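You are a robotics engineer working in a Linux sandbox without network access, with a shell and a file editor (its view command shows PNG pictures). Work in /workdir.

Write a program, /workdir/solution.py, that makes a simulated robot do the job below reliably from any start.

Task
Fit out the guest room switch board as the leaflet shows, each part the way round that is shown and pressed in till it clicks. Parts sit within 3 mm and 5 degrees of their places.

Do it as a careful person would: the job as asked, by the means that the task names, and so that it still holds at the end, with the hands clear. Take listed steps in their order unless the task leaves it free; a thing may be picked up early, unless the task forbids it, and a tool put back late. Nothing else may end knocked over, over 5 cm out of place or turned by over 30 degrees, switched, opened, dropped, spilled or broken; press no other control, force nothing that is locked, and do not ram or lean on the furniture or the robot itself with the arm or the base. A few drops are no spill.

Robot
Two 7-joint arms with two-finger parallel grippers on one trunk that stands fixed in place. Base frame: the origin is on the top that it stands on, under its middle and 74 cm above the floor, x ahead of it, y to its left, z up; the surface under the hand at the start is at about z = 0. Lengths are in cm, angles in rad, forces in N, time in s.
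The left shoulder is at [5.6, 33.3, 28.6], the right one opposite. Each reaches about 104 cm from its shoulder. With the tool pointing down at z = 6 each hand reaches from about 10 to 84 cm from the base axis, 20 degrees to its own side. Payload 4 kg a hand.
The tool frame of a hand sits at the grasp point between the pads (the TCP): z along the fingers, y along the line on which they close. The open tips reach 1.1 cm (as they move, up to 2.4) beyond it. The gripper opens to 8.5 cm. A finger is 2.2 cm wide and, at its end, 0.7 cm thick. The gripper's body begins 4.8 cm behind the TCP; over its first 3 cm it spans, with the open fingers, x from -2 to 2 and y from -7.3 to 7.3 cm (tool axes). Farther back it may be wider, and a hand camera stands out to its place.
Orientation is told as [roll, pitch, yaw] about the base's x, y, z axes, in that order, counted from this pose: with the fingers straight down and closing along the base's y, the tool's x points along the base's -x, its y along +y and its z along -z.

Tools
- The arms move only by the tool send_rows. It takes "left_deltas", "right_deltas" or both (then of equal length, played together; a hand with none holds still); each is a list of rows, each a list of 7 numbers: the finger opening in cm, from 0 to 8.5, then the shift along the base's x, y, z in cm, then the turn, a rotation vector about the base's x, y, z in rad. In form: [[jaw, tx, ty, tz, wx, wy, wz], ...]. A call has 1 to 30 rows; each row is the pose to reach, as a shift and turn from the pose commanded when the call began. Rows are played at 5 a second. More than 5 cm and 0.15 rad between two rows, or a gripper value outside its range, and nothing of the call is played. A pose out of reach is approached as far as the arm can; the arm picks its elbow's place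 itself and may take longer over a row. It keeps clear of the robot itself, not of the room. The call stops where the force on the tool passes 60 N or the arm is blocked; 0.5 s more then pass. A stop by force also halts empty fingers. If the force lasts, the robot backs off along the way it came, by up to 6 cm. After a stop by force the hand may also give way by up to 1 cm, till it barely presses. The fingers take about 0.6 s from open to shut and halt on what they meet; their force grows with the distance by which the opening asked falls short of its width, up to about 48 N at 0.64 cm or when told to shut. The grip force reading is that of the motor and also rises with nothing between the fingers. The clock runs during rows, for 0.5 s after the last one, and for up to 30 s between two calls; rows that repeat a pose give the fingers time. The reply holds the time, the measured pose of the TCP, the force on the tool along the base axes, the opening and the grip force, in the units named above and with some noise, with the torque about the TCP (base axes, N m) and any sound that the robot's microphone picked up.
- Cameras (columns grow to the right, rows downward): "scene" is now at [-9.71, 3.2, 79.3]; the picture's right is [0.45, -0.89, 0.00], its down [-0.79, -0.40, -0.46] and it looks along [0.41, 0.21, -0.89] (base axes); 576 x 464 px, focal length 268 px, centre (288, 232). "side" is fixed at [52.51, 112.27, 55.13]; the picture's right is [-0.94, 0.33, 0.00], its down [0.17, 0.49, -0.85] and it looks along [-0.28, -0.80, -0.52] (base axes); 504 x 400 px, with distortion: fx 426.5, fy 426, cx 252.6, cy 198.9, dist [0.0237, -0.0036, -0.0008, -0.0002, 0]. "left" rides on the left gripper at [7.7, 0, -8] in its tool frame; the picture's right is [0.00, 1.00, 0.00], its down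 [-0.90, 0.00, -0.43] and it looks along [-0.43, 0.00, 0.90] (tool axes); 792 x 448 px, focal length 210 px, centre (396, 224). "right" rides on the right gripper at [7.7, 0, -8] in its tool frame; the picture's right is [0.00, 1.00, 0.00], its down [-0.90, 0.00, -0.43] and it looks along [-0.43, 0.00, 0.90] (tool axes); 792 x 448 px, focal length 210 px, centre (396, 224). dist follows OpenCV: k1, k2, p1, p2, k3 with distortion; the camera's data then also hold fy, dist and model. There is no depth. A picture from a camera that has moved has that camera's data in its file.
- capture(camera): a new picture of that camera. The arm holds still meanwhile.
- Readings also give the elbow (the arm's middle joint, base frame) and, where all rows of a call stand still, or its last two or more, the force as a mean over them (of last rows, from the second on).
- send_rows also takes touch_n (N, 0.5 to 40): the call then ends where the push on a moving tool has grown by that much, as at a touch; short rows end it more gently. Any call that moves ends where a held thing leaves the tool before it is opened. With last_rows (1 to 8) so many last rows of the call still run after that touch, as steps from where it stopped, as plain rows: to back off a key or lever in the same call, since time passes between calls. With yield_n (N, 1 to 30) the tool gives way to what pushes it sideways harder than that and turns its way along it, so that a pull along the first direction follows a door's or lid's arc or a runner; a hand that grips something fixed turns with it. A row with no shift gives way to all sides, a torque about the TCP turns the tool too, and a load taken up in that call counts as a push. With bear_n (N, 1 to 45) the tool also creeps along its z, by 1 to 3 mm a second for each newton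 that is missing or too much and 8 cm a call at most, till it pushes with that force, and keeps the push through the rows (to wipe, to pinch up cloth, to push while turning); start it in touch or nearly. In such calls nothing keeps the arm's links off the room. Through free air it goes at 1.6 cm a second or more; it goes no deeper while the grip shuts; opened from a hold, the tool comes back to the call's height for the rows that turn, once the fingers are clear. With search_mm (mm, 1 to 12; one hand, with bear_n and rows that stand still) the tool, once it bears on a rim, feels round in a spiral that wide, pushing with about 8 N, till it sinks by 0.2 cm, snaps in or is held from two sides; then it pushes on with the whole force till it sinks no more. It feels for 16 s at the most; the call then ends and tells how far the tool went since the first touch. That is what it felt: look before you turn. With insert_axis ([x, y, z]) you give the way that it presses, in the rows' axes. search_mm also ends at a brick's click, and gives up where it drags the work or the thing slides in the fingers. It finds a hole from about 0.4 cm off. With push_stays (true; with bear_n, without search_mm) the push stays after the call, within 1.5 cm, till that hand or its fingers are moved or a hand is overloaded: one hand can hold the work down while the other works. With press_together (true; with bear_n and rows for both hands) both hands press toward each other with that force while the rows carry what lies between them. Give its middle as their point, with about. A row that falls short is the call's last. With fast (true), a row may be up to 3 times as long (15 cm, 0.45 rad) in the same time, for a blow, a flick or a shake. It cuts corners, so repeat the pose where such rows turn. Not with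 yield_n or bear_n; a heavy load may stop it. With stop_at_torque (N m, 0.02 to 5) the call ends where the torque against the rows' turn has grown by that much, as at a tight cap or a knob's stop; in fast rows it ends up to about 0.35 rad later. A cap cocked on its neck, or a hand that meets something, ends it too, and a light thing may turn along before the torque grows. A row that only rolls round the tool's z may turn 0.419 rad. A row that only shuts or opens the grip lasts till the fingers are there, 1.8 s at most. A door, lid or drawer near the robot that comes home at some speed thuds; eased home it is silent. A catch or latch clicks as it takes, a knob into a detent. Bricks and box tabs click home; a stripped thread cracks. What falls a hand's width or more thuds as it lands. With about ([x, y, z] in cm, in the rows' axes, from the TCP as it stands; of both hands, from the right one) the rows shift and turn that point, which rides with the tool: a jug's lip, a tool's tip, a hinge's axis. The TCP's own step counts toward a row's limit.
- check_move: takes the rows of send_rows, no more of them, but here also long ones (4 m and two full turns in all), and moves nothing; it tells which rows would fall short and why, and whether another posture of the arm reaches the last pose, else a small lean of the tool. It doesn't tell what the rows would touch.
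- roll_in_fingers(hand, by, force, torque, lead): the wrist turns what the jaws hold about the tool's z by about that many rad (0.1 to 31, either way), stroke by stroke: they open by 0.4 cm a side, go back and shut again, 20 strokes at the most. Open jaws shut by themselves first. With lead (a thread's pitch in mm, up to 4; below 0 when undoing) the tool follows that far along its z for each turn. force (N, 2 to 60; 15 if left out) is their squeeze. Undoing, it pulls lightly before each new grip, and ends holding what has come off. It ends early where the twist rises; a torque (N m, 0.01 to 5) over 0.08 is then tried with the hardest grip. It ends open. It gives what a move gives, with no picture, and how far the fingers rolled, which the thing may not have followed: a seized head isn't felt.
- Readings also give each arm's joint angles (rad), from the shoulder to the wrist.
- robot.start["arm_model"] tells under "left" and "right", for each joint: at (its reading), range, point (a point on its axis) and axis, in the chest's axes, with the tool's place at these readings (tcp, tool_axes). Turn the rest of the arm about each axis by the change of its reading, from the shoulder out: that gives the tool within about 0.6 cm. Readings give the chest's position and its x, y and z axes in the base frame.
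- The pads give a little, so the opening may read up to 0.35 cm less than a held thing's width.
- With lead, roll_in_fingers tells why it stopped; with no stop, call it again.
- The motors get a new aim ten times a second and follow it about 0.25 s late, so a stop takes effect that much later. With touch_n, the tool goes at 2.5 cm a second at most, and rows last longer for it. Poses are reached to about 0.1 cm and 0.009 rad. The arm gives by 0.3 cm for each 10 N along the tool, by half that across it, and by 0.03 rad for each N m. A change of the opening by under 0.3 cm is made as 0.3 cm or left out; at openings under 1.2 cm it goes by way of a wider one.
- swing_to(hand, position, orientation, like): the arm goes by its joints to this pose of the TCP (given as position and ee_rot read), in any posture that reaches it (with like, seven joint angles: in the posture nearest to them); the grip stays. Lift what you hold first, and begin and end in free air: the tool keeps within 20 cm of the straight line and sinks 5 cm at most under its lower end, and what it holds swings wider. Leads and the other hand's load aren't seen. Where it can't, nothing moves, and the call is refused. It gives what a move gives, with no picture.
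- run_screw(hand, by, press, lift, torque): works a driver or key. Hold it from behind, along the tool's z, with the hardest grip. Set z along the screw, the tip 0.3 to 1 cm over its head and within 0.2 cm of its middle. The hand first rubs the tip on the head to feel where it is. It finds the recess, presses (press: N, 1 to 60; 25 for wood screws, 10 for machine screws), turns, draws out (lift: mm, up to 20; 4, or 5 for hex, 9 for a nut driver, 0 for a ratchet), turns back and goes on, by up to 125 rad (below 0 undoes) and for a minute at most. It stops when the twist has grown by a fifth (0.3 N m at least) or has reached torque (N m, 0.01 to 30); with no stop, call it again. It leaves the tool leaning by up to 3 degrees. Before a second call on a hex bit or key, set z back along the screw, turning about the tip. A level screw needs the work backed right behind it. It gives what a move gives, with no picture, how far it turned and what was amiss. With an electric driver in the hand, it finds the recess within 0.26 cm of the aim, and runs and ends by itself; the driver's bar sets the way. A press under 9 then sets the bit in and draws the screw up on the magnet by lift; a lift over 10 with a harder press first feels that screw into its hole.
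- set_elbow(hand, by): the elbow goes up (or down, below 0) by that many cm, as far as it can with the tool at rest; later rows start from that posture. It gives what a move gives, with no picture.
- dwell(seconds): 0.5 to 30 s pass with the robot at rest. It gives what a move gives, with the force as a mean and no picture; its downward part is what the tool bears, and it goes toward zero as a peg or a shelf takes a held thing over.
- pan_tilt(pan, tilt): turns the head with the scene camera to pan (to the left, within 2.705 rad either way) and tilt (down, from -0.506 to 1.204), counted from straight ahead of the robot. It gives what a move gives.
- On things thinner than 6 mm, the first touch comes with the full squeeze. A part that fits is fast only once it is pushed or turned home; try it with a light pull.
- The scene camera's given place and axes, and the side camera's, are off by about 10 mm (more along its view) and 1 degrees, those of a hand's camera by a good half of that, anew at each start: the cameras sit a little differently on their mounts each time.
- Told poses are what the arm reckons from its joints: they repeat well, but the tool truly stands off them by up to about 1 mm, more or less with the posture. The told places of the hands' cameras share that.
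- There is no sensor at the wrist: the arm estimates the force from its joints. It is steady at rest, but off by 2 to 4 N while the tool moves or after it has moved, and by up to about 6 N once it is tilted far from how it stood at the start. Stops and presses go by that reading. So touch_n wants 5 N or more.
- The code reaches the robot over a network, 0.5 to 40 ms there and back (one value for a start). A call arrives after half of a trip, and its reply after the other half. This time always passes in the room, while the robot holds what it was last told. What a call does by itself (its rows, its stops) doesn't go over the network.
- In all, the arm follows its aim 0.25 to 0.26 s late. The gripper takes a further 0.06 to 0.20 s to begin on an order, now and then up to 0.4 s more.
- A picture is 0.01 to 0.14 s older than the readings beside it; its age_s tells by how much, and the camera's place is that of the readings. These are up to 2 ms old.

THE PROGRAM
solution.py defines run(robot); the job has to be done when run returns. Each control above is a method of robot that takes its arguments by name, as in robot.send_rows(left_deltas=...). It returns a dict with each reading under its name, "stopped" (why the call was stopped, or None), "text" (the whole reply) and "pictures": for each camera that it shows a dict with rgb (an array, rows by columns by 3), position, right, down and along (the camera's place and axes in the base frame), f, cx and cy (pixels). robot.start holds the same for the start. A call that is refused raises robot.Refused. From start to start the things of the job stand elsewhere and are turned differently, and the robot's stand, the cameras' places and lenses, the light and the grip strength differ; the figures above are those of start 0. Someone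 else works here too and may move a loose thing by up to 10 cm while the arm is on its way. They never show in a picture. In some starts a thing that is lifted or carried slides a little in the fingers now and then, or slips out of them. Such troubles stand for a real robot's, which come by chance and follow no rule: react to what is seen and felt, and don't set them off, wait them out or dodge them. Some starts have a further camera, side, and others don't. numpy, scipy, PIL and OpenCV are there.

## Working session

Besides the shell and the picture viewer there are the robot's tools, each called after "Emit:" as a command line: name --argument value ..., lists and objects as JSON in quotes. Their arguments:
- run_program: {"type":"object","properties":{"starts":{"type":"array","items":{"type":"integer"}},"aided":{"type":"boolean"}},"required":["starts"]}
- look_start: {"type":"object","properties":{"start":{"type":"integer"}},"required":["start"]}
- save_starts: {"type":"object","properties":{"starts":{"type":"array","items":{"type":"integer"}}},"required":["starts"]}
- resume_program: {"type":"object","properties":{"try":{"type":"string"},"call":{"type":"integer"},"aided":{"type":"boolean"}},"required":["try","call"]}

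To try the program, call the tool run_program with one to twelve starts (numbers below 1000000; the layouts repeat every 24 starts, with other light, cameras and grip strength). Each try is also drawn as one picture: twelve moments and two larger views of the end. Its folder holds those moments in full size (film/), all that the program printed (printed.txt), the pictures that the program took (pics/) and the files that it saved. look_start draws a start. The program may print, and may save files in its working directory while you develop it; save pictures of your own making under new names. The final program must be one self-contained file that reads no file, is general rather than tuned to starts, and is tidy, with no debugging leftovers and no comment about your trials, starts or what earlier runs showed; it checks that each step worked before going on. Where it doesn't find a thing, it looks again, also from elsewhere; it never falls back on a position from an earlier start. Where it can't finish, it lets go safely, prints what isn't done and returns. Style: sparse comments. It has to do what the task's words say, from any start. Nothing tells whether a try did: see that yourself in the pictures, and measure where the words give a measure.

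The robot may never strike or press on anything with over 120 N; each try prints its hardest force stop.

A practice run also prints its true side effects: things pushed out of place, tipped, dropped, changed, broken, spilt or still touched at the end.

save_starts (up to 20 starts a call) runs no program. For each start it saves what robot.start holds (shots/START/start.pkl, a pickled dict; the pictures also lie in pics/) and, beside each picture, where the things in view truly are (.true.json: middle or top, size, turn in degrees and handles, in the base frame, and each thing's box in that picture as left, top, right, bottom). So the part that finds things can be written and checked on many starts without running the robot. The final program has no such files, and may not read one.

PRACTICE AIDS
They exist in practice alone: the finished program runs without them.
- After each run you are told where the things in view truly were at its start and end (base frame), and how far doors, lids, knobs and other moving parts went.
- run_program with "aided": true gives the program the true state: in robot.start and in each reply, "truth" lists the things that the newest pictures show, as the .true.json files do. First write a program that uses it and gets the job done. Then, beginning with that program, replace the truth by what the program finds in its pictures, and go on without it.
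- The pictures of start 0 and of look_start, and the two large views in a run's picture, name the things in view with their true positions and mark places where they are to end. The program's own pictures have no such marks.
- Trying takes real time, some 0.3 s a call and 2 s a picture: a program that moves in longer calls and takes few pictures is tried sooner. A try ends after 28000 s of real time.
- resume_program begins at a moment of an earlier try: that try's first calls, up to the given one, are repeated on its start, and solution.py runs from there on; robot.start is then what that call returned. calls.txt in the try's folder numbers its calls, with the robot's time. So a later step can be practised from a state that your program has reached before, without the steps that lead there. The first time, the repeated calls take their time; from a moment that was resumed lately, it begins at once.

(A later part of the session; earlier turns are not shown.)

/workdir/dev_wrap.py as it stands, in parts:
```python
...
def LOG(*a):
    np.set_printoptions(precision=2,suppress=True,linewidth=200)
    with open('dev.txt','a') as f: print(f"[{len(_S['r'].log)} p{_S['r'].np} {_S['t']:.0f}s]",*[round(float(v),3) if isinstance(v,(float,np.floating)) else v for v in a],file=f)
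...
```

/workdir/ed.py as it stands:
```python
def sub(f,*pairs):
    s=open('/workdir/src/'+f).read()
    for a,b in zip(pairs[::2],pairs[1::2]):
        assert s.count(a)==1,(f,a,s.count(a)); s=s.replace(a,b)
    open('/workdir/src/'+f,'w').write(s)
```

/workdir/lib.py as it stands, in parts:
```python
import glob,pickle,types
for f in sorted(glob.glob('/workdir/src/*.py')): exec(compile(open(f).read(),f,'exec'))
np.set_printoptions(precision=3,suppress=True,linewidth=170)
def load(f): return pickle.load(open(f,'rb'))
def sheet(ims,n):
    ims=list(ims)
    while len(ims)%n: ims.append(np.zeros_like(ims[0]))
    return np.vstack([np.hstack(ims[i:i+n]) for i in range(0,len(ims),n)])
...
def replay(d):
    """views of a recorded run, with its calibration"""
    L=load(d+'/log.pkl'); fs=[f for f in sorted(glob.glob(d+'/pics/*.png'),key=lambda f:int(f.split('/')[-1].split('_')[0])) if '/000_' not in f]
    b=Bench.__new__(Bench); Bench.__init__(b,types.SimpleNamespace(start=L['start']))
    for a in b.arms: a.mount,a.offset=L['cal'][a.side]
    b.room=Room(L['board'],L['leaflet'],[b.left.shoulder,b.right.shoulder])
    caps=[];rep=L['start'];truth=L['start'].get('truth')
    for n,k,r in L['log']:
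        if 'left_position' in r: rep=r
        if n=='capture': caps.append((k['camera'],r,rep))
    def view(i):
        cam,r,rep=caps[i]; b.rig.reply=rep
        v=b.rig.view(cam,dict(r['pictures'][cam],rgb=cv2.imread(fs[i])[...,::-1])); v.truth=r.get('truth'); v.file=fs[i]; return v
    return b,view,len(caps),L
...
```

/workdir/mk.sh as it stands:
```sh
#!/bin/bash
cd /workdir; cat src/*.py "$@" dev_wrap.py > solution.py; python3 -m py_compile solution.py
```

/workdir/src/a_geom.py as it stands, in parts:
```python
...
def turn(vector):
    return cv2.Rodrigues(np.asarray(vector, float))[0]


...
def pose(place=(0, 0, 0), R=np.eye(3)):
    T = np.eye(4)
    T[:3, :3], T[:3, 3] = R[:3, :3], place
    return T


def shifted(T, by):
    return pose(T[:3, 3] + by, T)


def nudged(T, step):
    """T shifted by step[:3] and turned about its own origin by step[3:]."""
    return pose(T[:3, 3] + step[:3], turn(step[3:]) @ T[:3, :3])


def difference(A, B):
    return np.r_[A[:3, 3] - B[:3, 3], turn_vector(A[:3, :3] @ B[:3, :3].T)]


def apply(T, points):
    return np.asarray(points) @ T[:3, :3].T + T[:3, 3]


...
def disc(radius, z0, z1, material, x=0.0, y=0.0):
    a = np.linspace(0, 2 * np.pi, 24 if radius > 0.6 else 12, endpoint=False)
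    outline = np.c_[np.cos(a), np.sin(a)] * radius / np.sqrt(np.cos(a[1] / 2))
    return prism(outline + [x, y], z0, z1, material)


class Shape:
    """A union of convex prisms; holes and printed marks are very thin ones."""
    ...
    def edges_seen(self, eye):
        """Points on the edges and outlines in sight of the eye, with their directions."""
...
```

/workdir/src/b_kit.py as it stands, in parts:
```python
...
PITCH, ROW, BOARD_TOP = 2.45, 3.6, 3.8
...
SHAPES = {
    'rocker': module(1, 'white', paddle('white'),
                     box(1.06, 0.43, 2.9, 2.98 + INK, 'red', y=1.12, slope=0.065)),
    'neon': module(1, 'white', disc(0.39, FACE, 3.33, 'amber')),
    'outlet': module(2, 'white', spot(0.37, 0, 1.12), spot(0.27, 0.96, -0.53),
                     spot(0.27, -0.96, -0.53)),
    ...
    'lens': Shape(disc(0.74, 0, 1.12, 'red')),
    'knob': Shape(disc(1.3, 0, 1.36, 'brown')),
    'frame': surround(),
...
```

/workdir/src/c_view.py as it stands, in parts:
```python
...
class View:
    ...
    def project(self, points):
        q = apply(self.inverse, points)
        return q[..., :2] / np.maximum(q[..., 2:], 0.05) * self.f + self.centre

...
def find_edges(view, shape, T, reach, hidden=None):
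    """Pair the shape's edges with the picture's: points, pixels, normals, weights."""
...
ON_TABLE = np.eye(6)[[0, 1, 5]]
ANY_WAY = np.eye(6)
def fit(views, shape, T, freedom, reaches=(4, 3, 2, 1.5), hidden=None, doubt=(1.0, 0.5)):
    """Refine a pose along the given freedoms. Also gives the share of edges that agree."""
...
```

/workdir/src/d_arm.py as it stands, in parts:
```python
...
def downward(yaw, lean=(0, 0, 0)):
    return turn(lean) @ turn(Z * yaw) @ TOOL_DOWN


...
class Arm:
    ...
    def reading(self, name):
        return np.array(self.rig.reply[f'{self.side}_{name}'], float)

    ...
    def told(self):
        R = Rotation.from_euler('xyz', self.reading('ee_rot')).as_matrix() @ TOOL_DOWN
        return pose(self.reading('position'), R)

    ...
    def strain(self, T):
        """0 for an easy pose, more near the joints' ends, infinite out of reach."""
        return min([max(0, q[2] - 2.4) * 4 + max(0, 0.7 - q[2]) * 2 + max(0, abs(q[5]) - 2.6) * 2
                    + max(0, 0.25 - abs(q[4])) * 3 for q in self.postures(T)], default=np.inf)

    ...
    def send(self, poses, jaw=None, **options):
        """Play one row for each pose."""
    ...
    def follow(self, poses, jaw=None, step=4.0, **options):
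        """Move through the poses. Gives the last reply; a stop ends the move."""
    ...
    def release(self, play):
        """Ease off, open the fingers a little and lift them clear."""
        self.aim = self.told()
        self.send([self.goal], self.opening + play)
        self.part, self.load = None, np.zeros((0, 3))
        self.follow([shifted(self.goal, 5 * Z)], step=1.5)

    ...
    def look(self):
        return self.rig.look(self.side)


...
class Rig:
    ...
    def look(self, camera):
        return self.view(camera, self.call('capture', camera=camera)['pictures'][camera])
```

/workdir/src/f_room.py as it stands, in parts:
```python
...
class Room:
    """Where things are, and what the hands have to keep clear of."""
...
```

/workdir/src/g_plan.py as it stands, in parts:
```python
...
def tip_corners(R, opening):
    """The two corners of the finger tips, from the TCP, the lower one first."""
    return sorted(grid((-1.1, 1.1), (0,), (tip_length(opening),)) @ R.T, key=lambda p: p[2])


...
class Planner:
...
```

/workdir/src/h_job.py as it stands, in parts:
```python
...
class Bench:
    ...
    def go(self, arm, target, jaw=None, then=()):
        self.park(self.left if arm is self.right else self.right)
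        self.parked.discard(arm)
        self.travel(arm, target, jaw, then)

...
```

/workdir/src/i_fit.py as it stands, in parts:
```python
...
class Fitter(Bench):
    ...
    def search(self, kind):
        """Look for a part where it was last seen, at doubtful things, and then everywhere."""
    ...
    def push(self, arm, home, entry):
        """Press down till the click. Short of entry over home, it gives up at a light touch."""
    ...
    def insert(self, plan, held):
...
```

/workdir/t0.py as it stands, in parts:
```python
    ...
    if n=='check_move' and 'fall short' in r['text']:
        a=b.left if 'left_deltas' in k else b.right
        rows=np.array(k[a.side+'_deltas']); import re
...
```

```bash
cd /workdir && cat >> lib.py <<'E'
def crop(v,p,r=45,s=5,parts=()):
    u=np.round(v.project(p)).astype(int); im=np.pad(cv2.imread(v.file),((r,r),(r,r),(0,0)))
    u=np.clip(u,0,np.array(v.rgb.shape[1::-1]))
    c=cv2.resize(im[u[1]:u[1]+2*r,u[0]:u[0]+2*r],None,fx=s,fy=s,interpolation=cv2.INTER_CUBIC)
    c=(255*(c/255)**.7).astype(np.uint8)
    for kind,T in parts:
        for q in v.project(apply(T,SHAPES[kind].edges_seen(apply(inv(T),v.eye))[0])):
            cv2.circle(c,tuple(map(int,np.round((q-u+r+.5)*s))),1,(0,255,0),-1)
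    return c
E
cat > /tmp/a.py <<'E'
import sys; sys.path.insert(0,'/workdir')
from lib import *
ims=[]
for d,ns,p in (('runs/011_start10',(130,131,132,133,134),(39.67,12.63,.68)),('runs/011_start15',(125,126,127,128,129),(12.22,43.88,.68))):
    b,view,n,L=replay(d)
    for k,i in enumerate(ns):
        v=view(i-1)
        q=np.array(p) if k==0 else apply(v.tool,[0,0,1.8]) if k<4 else apply(b.room.board,[-2.5*PITCH,-ROW,1.7])
        ims.append(crop(v,q,42,4))
cv2.imwrite('v/a.png',sheet(ims,5))
E
python3 /tmp/a.py
```

```text
(no output)
```

View /workdir/v/a.png

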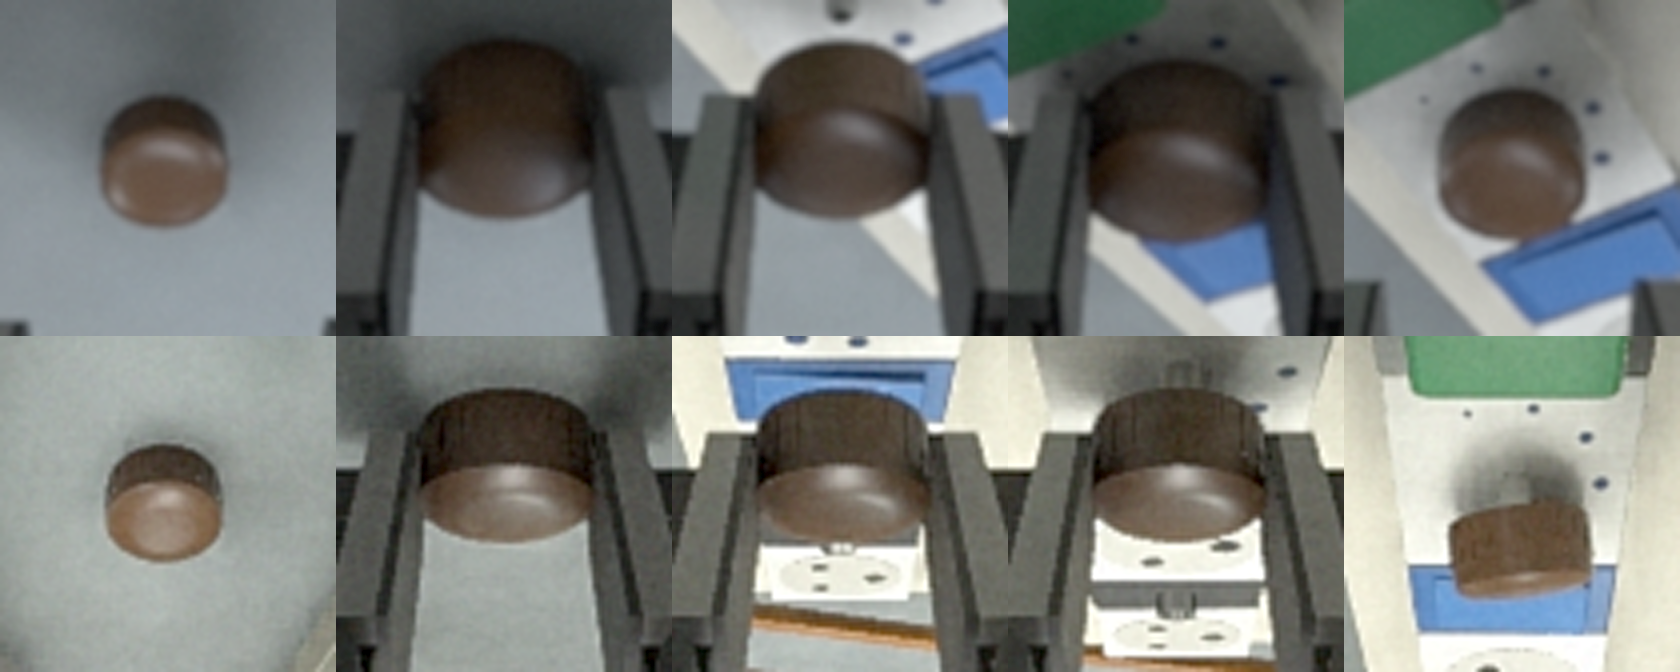

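```bash
cd /workdir && cat > /tmp/a.py <<'E'
import sys; sys.path.insert(0,'/workdir')
from lib import *
from scipy.optimize import minimize
S=[]
for d,ns,p in (('runs/011_start10',(130,131),(39.72,12.78,0)),('runs/011_start15',(125,126),(12.09,43.95,0))):
    b,view,n,L=replay(d)
    S.append(([view(i-1) for i in ns],pose(p)))
def mk(x): return Shape(disc(x[0],0,x[1],'brown'),disc(x[2],x[1],x[3],'brown'))
def score(x,show=False):
    sh=mk(x) if len(x)>2 else Shape(disc(x[0],0,x[1],'brown')); o=[];ims=[]
    for V,T in S:
        for v in V:
            T2,a=fit([v],sh,T,ON_TABLE); 
            pts,found,nrm,w=find_edges(v,sh,T2,2); r=((v.project(apply(T2,pts))-found)*nrm).sum(1)
            o.append(np.sum(w/(1+(r/.5)**2))/np.sum(w))
            if show: SHAPES['knob']=sh; ims.append(crop(v,T2[:3,3]+.7*Z,30,7,[('knob',T2)])); print(T2[:2,3],a)
    if show: return ims
    return np.mean(o)
R=sorted(((score([r,h]),r,h) for r in (1.22,1.25,1.28,1.31) for h in (1.05,1.1,1.15,1.2,1.25,1.3,1.36)),reverse=True); print(np.array(R[:5]))
cv2.imwrite('v/a.png',sheet(score([1.3,1.36],1)+score(R[0][1:],1),4))
E
python3 /tmp/a.py
```

```text
[[0.805 1.28  1.2  ]
 [0.771 1.31  1.15 ]
 [0.742 1.31  1.2  ]
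 [0.718 1.25  1.25 ]
 [0.71  1.28  1.25 ]]
[39.802 12.817] 0.6382978723404256
[40.121 12.88 ] 0.3
[12.097 43.939] 0.723404255319149
[12.055 44.078] 0.6
[39.75  12.806] 0.9111111111111111
[39.864 12.788] 0.7368421052631579
[12.13  43.797] 0.9333333333333333
[12.017 43.768] 0.8571428571428571
```

View /workdir/v/a.png

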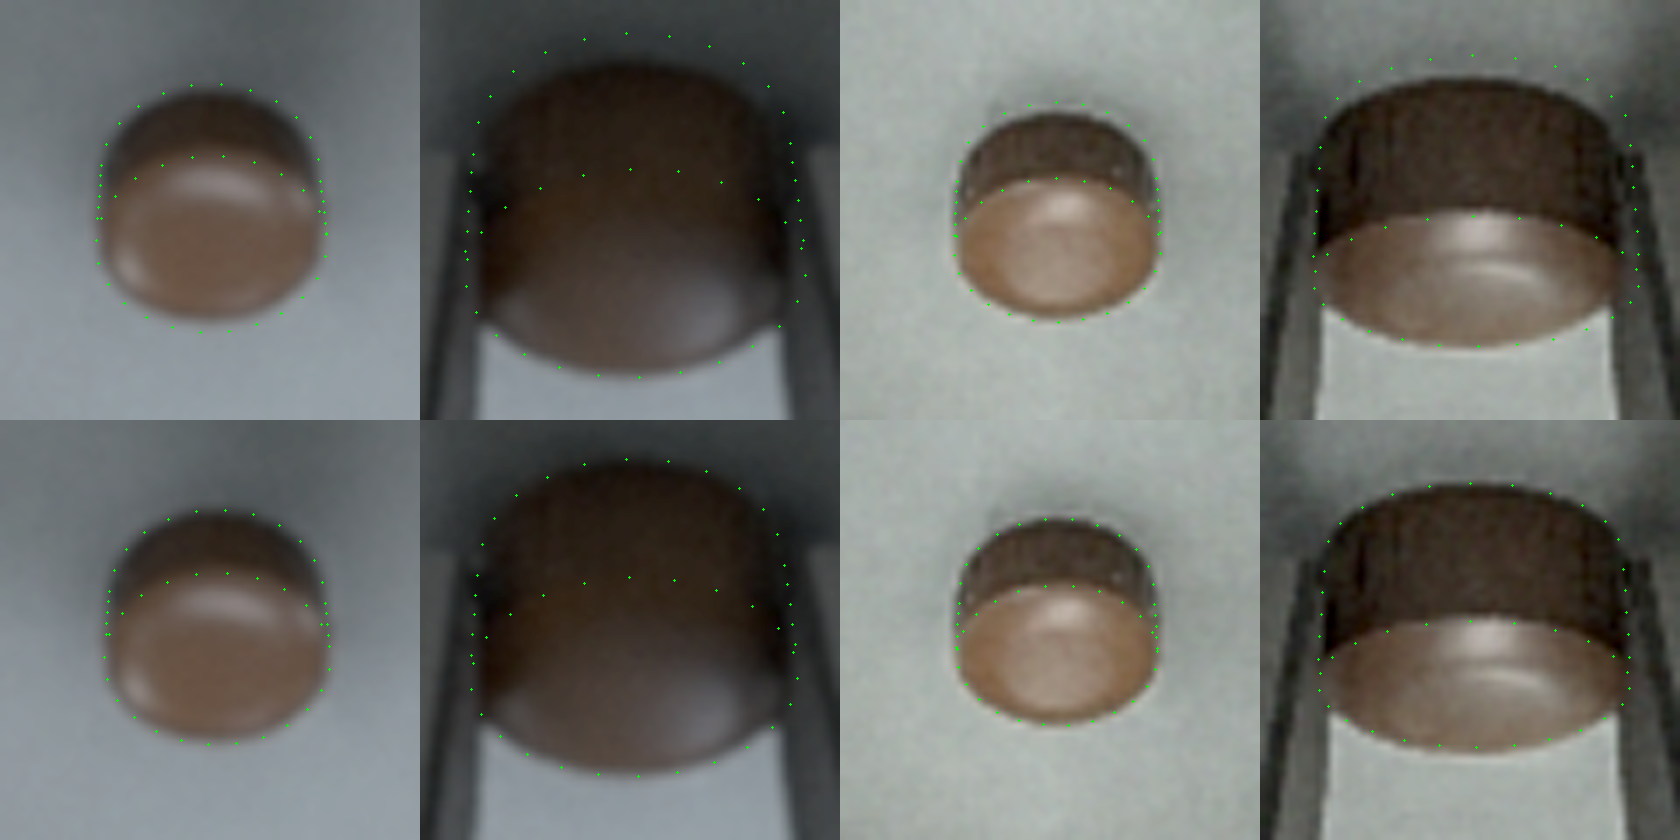

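```bash
cd /workdir && python3 - <<'E'
from ed import sub
sub('b_kit.py',"disc(1.3, 0, 1.36, 'brown')","disc(1.28, 0, 1.2, 'brown')")
E
cat >> lib.py <<'E'
def grasps(kind,pat='01*'):
    import re
    for f in sorted(glob.glob(f'/workdir/runs/{pat}/dev.txt')):
        k=None
        for l in open(f):
            m=re.search(r'PLAN (.*?) (left|right) (.*) cost .* at \[(.*?)\]',l)
            if m: k=m[1]; at=np.array(m[4].split(),float); direct=m[3]=='direct'
            if 'grasped' in l and k==kind: yield f[:-8],int(re.search(r' p(\d+)',l)[1]),at,direct
E
cat > /tmp/a.py <<'E'
import sys; sys.path.insert(0,'/workdir')
from lib import *
S=[]
for d,n,at,direct in grasps('lens'):
    b,view,_,L=replay(d); S.append(([view(n-2),view(n-1)],pose(at*[1,1,0]))); print(d,n,at)
def score(x,show=False):
    sh=Shape(disc(x[0],0,x[1],'red')); o=[];ims=[]
    for V,T in S:
        for v in V:
            T2,a=fit([v],sh,T,ON_TABLE); 
            pts,found,nrm,w=find_edges(v,sh,T2,2); r=((v.project(apply(T2,pts))-found)*nrm).sum(1)
            o.append(np.sum(w/(1+(r/.5)**2))/np.sum(w))
            if show: SHAPES['lens']=sh; ims.append(crop(v,T2[:3,3]+.6*Z,22,7,[('lens',T2)])); print(T2[:2,3],a)
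    if show: return ims
    return np.mean(o)
R=sorted(((score([r,h]),r,h) for r in (.68,.71,.74,.77,.8) for h in (.8,.85,.9,.95,1,1.05,1.12,1.2)),reverse=True); print(np.array(R[:5]))
cv2.imwrite('v/a.png',sheet(score([.74,1.12],1)+score(R[0][1:],1),2*len(S)))
E
python3 /tmp/a.py
```

```text
/workdir/runs/011_start10 126 [ 6.57 22.13  0.56]
/workdir/runs/011_start15 121 [40.62 14.88  0.56]
[[0.728 0.68  0.85 ]
 [0.706 0.68  1.   ]
 [0.699 0.68  0.95 ]
 [0.697 0.68  0.8  ]
 [0.693 0.77  0.85 ]]
[ 6.659 22.028] 0.9130434782608695
[ 6.679 22.081] 0.9375
[40.7   15.021] 0.8
[40.76  14.996] 0.7333333333333333
[ 6.5   22.239] 0.5238095238095238
[ 6.295 22.403] 0.6666666666666666
[40.705 14.84 ] 0.5714285714285714
[40.714 14.712] 0.5294117647058824
```

View /workdir/v/a.png

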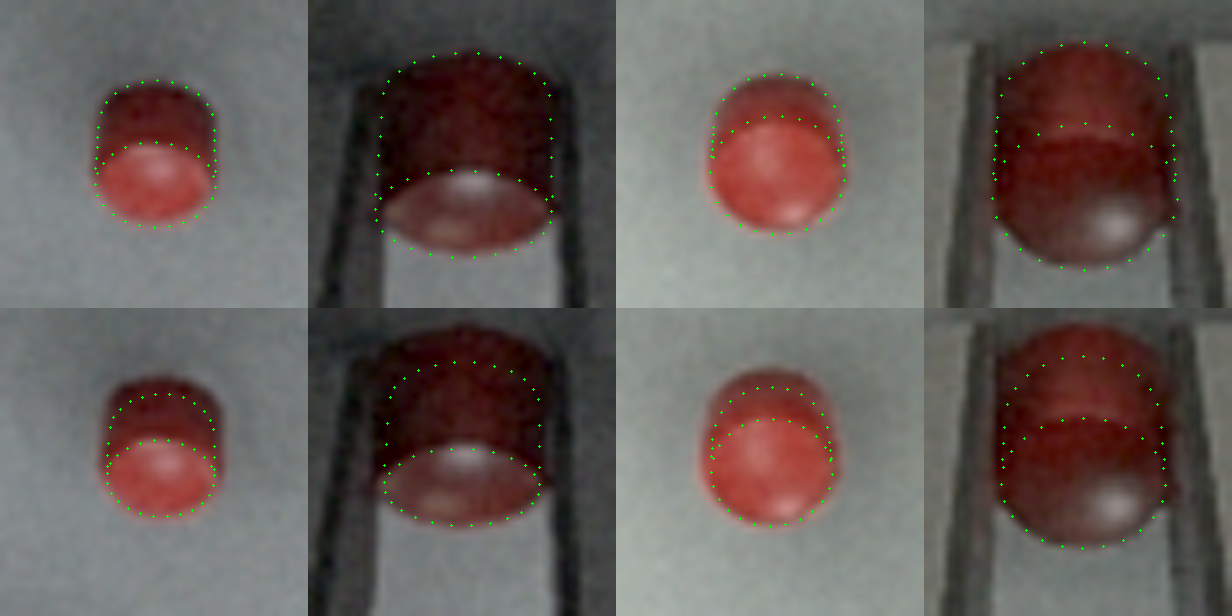

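```bash
cd /workdir && cat > /tmp/a.py <<'E'
import sys; sys.path.insert(0,'/workdir')
from lib import *
ims=[]
b,view,n,L=replay('runs/011_start15')
for i in (133,134,136): ims.append(cv2.imread(view(i-1).file))
b,view,n,L=replay('runs/011_start10')
for i in (136,137,n): ims.append(cv2.imread(view(i-1).file))
for j in range(611,616):
    nm,k,r=L['log'][j]; print(nm,r.get('left_position'),r.get('left_ee_rot'),r.get('left_ft_force'),r.get('left_joint angles'))
print(np.array(L['log'][613][1]['left_deltas'])[::3]); print(b.room.board[:3,3],b.room.leaflet[:3,3])
cv2.imwrite('v/a.png',sheet(ims,2))
E
python3 /tmp/a.py; cat runs/011_start10/printed.txt | head -5
```

```text
send_rows [34.57, -5.98, 5.17] [0.0, -0.003, -1.681] [0.8, 0.0, -2.8] [1.037, 0.726, 0.157, 1.717, -0.162, 0.709, -2.255]
check_move None None None None
send_rows [35.3, 13.59, 11.08] [0.168, 0.126, -2.998] [-0.9, -5.8, -0.5] [0.328, 0.333, -0.258, 2.292, 0.115, 0.326, -0.801]
send_rows [35.22, 13.42, 11.14] [0.173, 0.121, -2.979] [0.1, 1.8, -0.9] [0.33, 0.332, -0.257, 2.292, 0.105, 0.325, -0.812]
send_rows [35.19, 13.84, 16.04] [0.154, 0.128, -3.03] [-0.3, 0.5, 0.0] [0.262, 0.209, -0.319, 2.215, 0.051, 0.532, -0.712]
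[[ 0.     0.     0.     2.268  0.     0.     0.   ]
 [ 0.     0.661  4.601  2.972  0.    -0.    -0.244]
 [ 0.     0.78   9.19   4.672  0.    -0.    -0.487]
 [ 0.     0.231 13.676  4.671  0.    -0.001 -0.731]
 [ 0.    -0.837 18.01   4.668  0.    -0.001 -0.975]
 [ 0.    -2.519 22.073  4.665  0.001 -0.001 -1.218]
 [ 0.    -4.659 25.855  4.662  0.001 -0.001 -1.462]]
[29.958 31.97   3.8  ] [52.073 35.563  0.6  ]
outlet: stopped in row 4 (left hand): the held thing left the tool; the commanded pose is now the measured one; trying again
frame: stopped in row 20 (left hand): the arm was blocked; the commanded pose is now the measured one; trying again
frame: it is nowhere in sight; trying again
frame: it is nowhere in sight; trying again
frame: it is nowhere in sight; trying again
```

View /workdir/v/a.png

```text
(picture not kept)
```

```bash
cd /workdir && sed -n '606,618p' runs/011_start10/calls.txt | cut -c1-150; sed -n '566,578p' runs/011_start15/calls.txt | cut -c1-100; python3 - <<'E'
import pickle
L=pickle.load(open('/workdir/runs/011_start10/log.pkl','rb'))
for j in (610,611,612,613):
    n,k,r=L['log'][j]; print(j,n,r['text'][:900] if j>=612 else (r.get('left_opening'),r.get('left_moment')))
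E
```

```text
606 771.5 s check_move
607 776.0 s send_rows
608 776.0 s capture
609 778.9 s send_rows
610 780.1 s send_rows
611 780.1 s capture
612 781.3 s send_rows
613 781.3 s check_move
614 785.7 s send_rows
615 787.9 s send_rows
616 789.2 s send_rows
617 789.3 s check_move
618 792.0 s send_rows
566 721.4 s check_move
567 725.5 s send_rows
568 725.5 s capture
569 726.4 s send_rows
570 727.1 s send_rows
571 727.9 s send_rows
572 728.6 s send_rows
573 729.3 s send_rows
574 730.0 s send_rows
575 730.7 s send_rows
576 731.4 s send_rows
577 731.4 s capture
578 733.5 s send_rows
610 capture (None, None)
611 send_rows (2.0, [-0.08, 0.15, 0.01])
612 check_move every row is in reach
613 send_rows time: 785.7
left_position: [35.3, 13.59, 11.08]
left_ee_rot: [0.168, 0.126, -2.998]
left_ft_force: [-0.9, -5.8, -0.5]
left_moment: [-0.45, -0.09, 0.73]
left_opening: 2.2
left_finger_force: 42.5
left_joint angles: [0.328, 0.333, -0.258, 2.292, 0.115, 0.326, -0.801]
left_elbow: [19.12, 29.19, 68.42]
right_position: [33.69, -37.09, 21.01]
right_ee_rot: [-0.004, 0.0, 0.993]
right_ft_force: [-2.0, 2.2, 1.9]
right_moment: [-0.46, -0.54, -0.11]
right_opening: 2.48
right_finger_force: 0.1
right_joint angles: [0.325, 0.054, 0.503, 2.157, -0.031, 0.935, -1.951]
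right_elbow: [8.6, -32.69, 70.59]
left joints allow a turn about the tool's z of: [5.061, -3.665]
chest position: [0.01, 0.01, 28.59]
chest axes: [[1.0, 0.0003, 0.0], [-0.0003, 1.0, 0.0], [0.0, 0.0, 1.0]]
head pan, tilt: [0.641, 1.124]
heard: pop
stops so far: 1
stopped in row 20 (left hand): the arm was blocked; the commanded pose is now t
```

```bash
cd /workdir && cat > xr.py <<'E'

def resumed(robot,d):
    import pickle,types
    L=pickle.load(open(f'/workdir/runs/{d}/log.pkl','rb')); now=robot.start; robot.start=L['start']
    F=Fitter(robot); F.rig.reply=now if 'left_position' in now else robot.dwell(seconds=.5)
    for a in F.arms: a.mount,a.offset=L['cal'][a.side]; a.aim=a.told(); a.jaw=0 if a.reading('finger_force')>10 else min(a.opening,8.5)
    F.room=Room(L['board'],L['leaflet'],[F.left.shoulder,F.right.shoulder]); F.planner=Planner(F.room,F.arms)
    return F,L
E
cat > x3.py <<'E'

def run(robot):
    if robot.start['time']>760:
        F,L=resumed(robot,'011_start10'); a=F.left; T0=a.goal
        R=np.array(L['log'][613][1]['left_deltas'])
        for i in range(1,len(R),2):
            r=a.send([nudged(T0,R[i-1,1:]),nudged(T0,R[i,1:])]); LOG(i,difference(a.tool,nudged(T0,R[i,1:])),a.reading('ft_force'),a.reading('moment'),a.opening); a.look()
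            if r['stopped']: break
        return
    F,L=resumed(robot,'011_start15'); a=F.right; F.parked.add(F.left)
    a.release(.8)
    for p in ((-12.1,0),(0,6.7),(0,-6.7),(12.1,0)):
        for yaw in (0,np.pi):
            T=pose(apply(F.room.board,[*p,.86+2.42]),downward(yaw+(np.pi/2 if p[1] else 0)))
            if a.strain(T)<1: break
        F.go(a,shifted(T,3*Z),0,[T]); LOG(p); F.push(a,T,.3); a.look(); a.aim=a.told(); a.follow([shifted(a.goal,4*Z)])
E
./mk.sh xr.py x3.py
```

```text
(no output)
```

Emit:
resume_program --try "011_start10" --call 612

```text
start 10: the program ran to its end; ended at 790 s after 16 calls; force stops 0; side effects: sb frame is still touched; picture: runs/012_start10/film.png
truly, at the start (base frame, cm): neon indicator middle [38.6, 59.9, 1.2], turned 113.0 degrees; rocker switch middle [11.9, 66.2, 1.4], turned 157.0 degrees; rocker switch middle [11.5, 80.6, 1.4], turned -117.0 degrees; rocker switch middle [49.2, 61.7, 1.4], turned 41.0 degrees; rocker switch middle [31.8, 68.2, 1.4], turned 5.0 degrees; rocker switch middle [7.7, 48.8, 1.4], turned 167.0 degrees; rocker switch middle [19.2, 37.9, 1.4], turned -81.0 degrees; rocker switch middle [12.4, 41.9, 1.4], turned 117.0 degrees; rocker switch middle [44.3, 72.5, 1.4], turned -131.0 degrees; grey fuse holder middle [30.0, 55.9, 1.4], turned -129.0 degrees; fan regulator middle [44.0, 30.6, 1.8], turned 49.0 degrees; blue chime switch middle [30.5, 79.9, 1.4], turned -34.0 degrees; three-pin outlet middle [40.8, 42.2, 1.4], turned 26.0 degrees; black aerial outlet middle [46.3, 51.7, 1.4], turned 10.0 degrees; three-pin outlet middle [49.2, 2.5, 1.4], turned 92.0 degrees; brown fan knob middle [39.8, 12.8, 0.7], turned 24.0 degrees
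truly, at the end (base frame, cm): neon indicator middle [33.6, 41.8, 3.7], turned 90.0 degrees; rocker switch middle [33.6, 27.1, 3.4], turned -90.0 degrees; rocker switch middle [33.6, 22.2, 3.4], turned -90.0 degrees; rocker switch middle [33.6, 32.0, 3.4], turned -90.0 degrees; rocker switch middle [33.6, 24.6, 3.4], turned -90.0 degrees; rocker switch middle [33.6, 34.4, 3.4], turned -90.0 degrees; rocker switch middle [33.6, 36.9, 3.4], turned -90.0 degrees; rocker switch middle [33.6, 39.3, 3.4], turned -90.0 degrees; rocker switch middle [33.6, 29.5, 3.4], turned -90.0 degrees; grey fuse holder middle [26.4, 41.8, 3.4], turned -90.0 degrees; fan regulator middle [26.4, 38.1, 4.0], turned -90.0 degrees; blue chime switch middle [26.4, 34.4, 3.4], turned -90.0 degrees; three-pin outlet middle [26.4, 23.4, 3.4], turned -91.0 degrees; black aerial outlet middle [26.4, 27.1, 3.4], turned 90.0 degrees; three-pin outlet middle [26.4, 30.8, 3.4], turned -90.0 degrees; brown fan knob middle [26.4, 38.2, 5.7], turned 73.0 degrees
```

Emit:
resume_program --try "011_start15" --call 576

```text
start 15: the program ran to its end; ended at 740 s after 6 calls; force stops 0; side effects: none; picture: runs/013_start15/film.png
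truly, at the start (base frame, cm): neon indicator middle [41.9, 75.8, 1.2], turned 164.0 degrees; rocker switch middle [36.2, 54.0, 1.4], turned -168.0 degrees; rocker switch middle [-1.2, 59.2, 1.4], turned 85.0 degrees; rocker switch middle [34.2, 61.2, 1.4], turned -96.0 degrees; rocker switch middle [44.3, 64.1, 1.4], turned 180.0 degrees; rocker switch middle [48.7, 79.9, 1.4], turned 11.0 degrees; rocker switch middle [20.1, 87.7, 1.4], turned -93.0 degrees; rocker switch middle [41.9, 56.7, 1.4], turned 146.0 degrees; rocker switch middle [8.1, 62.4, 1.4], turned 13.0 degrees; grey fuse holder middle [19.1, 72.4, 1.4], turned 169.0 degrees; fan regulator middle [24.5, 60.5, 1.8], turned 88.0 degrees; blue chime switch middle [23.7, 78.0, 1.4], turned 92.0 degrees; three-pin outlet middle [34.9, 69.2, 1.4], turned 68.0 degrees; black aerial outlet middle [5.4, 43.2, 1.4], turned 56.0 degrees; three-pin outlet middle [38.0, 34.9, 1.4], turned 8.0 degrees; brown fan knob middle [12.2, 43.8, 0.7], turned -68.0 degrees
truly, at the end (base frame, cm): neon indicator middle [28.7, 46.8, 3.7], turned 90.0 degrees; rocker switch middle [28.6, 34.5, 3.4], turned -90.0 degrees; rocker switch middle [28.6, 41.9, 3.4], turned -90.0 degrees; rocker switch middle [28.6, 29.6, 3.4], turned -90.0 degrees; rocker switch middle [28.6, 27.2, 3.4], turned -90.0 degrees; rocker switch middle [28.6, 44.3, 3.4], turned -90.0 degrees; rocker switch middle [28.6, 39.4, 3.4], turned -90.0 degrees; rocker switch middle [28.6, 32.1, 3.4], turned -90.0 degrees; rocker switch middle [28.6, 37.0, 3.4], turned -90.0 degrees; grey fuse holder middle [21.4, 46.8, 3.4], turned 90.0 degrees; fan regulator middle [21.4, 43.1, 3.8], turned -90.0 degrees; blue chime switch middle [21.4, 39.4, 3.4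], turned -90.0 degrees; three-pin outlet middle [21.4, 28.4, 3.4], turned -90.0 degrees; black aerial outlet middle [21.4, 32.1, 3.4], turned -90.0 degrees; three-pin outlet middle [21.4, 35.8, 3.4], turned -90.0 degrees; brown fan knob middle [21.6, 42.5, 6.1], turned -76.0 degrees
CRASH ^^^^^^
  File "solution.py", line 1288, in go
    self.travel(arm, target, jaw, then)
    ~~~~~~~~~~~^^^^^^^^^^^^^^^^^^^^^^^^
  File "solution.py", line 1299, in travel
    arm.travel(target, self.room, jaw, then)
    ~~~~~~~~~~^^^^^^^^^^^^^^^^^^^^^^^^^^^^^^
  File "solution.py", line 589, in travel
    raise OutOfReach('the place is out of reach')
<run_path>.OutOfReach: the place is out of reach
```

```bash
cd /workdir && cut -c1-200 runs/012_start10/dev.txt; head -12 runs/013_start15/dev.txt | cut -c1-300; python3 - <<'E'
import cv2,glob,numpy as np
fs=sorted(glob.glob('/workdir/runs/012_start10/pics/*left.png')); print(len(fs),fs[-13:][0])
fs=fs[-12:]
ims=[cv2.resize(cv2.imread(fs[i]),None,fx=.8,fy=.8) for i in (2,6,8,9,10,11)]
cv2.imwrite('/workdir/v/a.png',np.vstack([np.hstack(ims[i:i+2]) for i in (0,2,4)]))
E
```

```text
[1 p0 782s] 1 [ 0.01 -0.03 -0.01  0.01 -0.    0.  ] [ 0.2  0.9 -1. ] [-0.23  0.08  0.04] 2.0
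[3 p1 783s] 3 [-0.02 -0.    0.07  0.   -0.    0.  ] [ 0.4  0.6 -2.8] [-0.23 -0.02 -0.07] 2.0
[5 p2 784s] 5 [-0.03  0.01  0.02 -0.   -0.    0.  ] [ 1.5  0.4 -0.5] [-0.2   0.15  0.03] 2.0
[7 p3 785s] 7 [ 0.02 -0.01 -0.02  0.   -0.    0.  ] [ 2.4  0.1 -1.4] [-0.23  0.18  0.19] 2.0
[9 p4 786s] 9 [-0.05 -0.01  0.03  0.    0.    0.  ] [ 1.1  1.1 -1.2] [-0.32  0.01  0.01] 2.0
[11 p5 787s] 11 [-0.03 -0.02 -0.01 -0.   -0.    0.  ] [-0.4  0.6 -0.4] [-0.22 -0.16  0.27] 2.0
[13 p6 788s] 13 [ 0.35 -0.93  0.24 -0.03 -0.01  0.01] [  2.9 -17.   -2.1] [-0.66  0.26  0.88] 2.03
[15 p7 790s]    < send_rows heard: pop | stopped in row 2 (left hand): the arm was blocked; the commanded pose is now the measured one
[15 p7 790s] 15 [ 2.6  -2.76  0.43 -0.08 -0.08  0.03] [-0.8 -1.2 -1.3] [-0.28  0.35  0.45] 2.0
[16 p8 790s] real 601.558 cpu 0.918
[6 p0 740s] Traceback (most recent call last):
  File "solution.py", line 1643, in run
    try: _run(r)
         ~~~~^^^
  File "solution.py", line 1613, in run
    F.go(a,shifted(T,3*Z),0,[T]); LOG(p); F.push(a,T,.3); a.look(); a.aim=a.told(); a.follow([shifted(a.goal,4*Z)])
    ~~~~^^^^^^^^^^^^^^^^^^^^^^^^
  File "solution.py", line 1288, in go
    self.travel(arm, target, jaw, then)
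    ~~~~~~~~~~~^^^^^^^^^^^^^^^^^^^^^^^^
  File "solution.py", line 1299, in travel
    arm.travel(target, self.room, jaw, then)
8 /workdir/runs/012_start10/pics/664_left.pngTraceback (most recent call last):
  File "<stdin>", line 4, in <module>
IndexError: list index out of range
```

View /workdir/v/a.png

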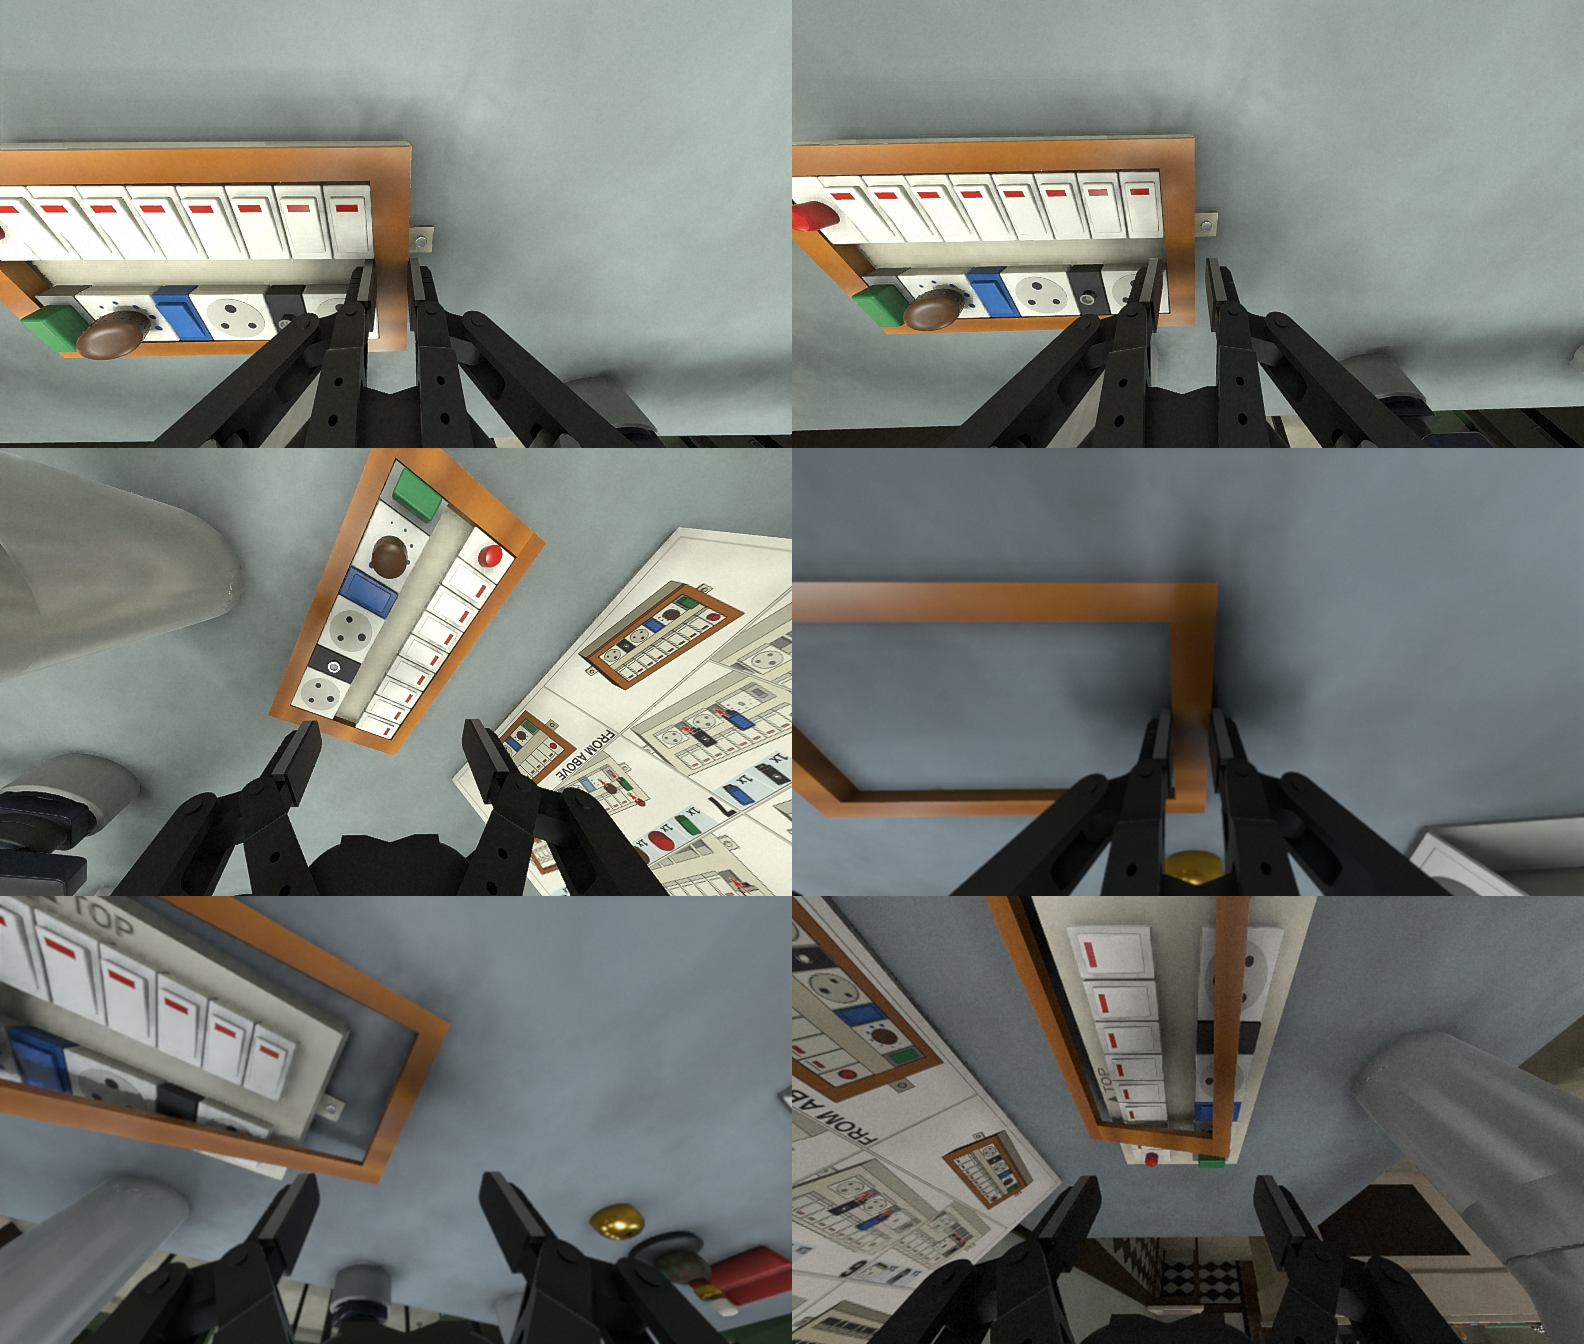

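```bash
cd /workdir && python3 - <<'E'
import cv2,glob,numpy as np
fs=sorted(glob.glob('/workdir/runs/012_start10/pics/*left.png'))
ims=[cv2.resize(cv2.imread(fs[i])[:,:520],None,fx=.9,fy=.9) for i in (0,1,3,5,6,7)]
cv2.imwrite('/workdir/v/b.png',(255*(np.vstack([np.hstack(ims[i:i+3]) for i in (0,3)])/255)**.7).astype(np.uint8))
E
```

```text
(no output)
```

View /workdir/v/b.png

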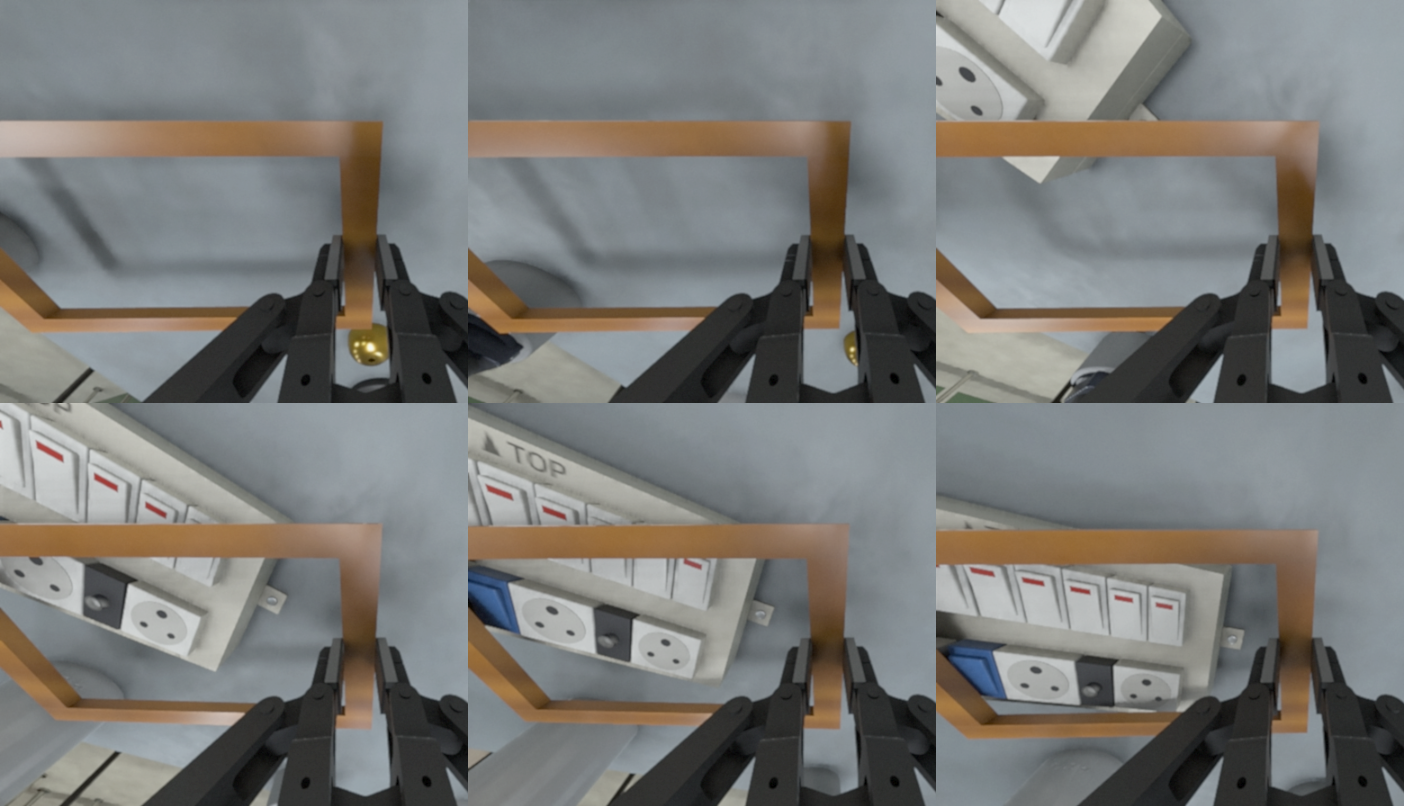

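```bash
cd /workdir && cat > x3.py <<'E'

def run(robot):
    F,L=resumed(robot,'011_start15'); a=F.right; F.parked.add(F.left)
    a.release(.8)
    for p in ((0,6.7),(-12.1,0),(0,-6.7),(12.1,0)):
        O=[]
        for a in F.arms:
          for yaw in (0,np.pi):
            for pitch in (0,.2,-.2,.4,-.4):
              R=downward(yaw+(np.pi/2 if p[1] else 0))@turn(Y*pitch)
              T=pose(apply(F.room.board,[*p,.86])-tip_corners(R,0)[0]*(pitch!=0)+2.42*Z*(pitch==0),R)
              O.append((a.strain(T)+a.strain(shifted(T,5*Z))+abs(pitch),len(O),a,T))
        _,_,a,T=min(O)
        F.go(a,shifted(T,3*Z),0,[T]); LOG(p,a.side); F.push(a,T,.3); v=a.look(); a.aim=a.told(); a.follow([shifted(a.goal,8*Z)],8); v2=a.look()
        for v in (v,v2):
            T,ag=fit([v],SHAPES['frame'],F.room.board,ANY_WAY); LOG(difference(T,F.room.board)*[1,1,1,7.5,13,13],ag)
E
./mk.sh xr.py x3.py
```

```text
(no output)
```

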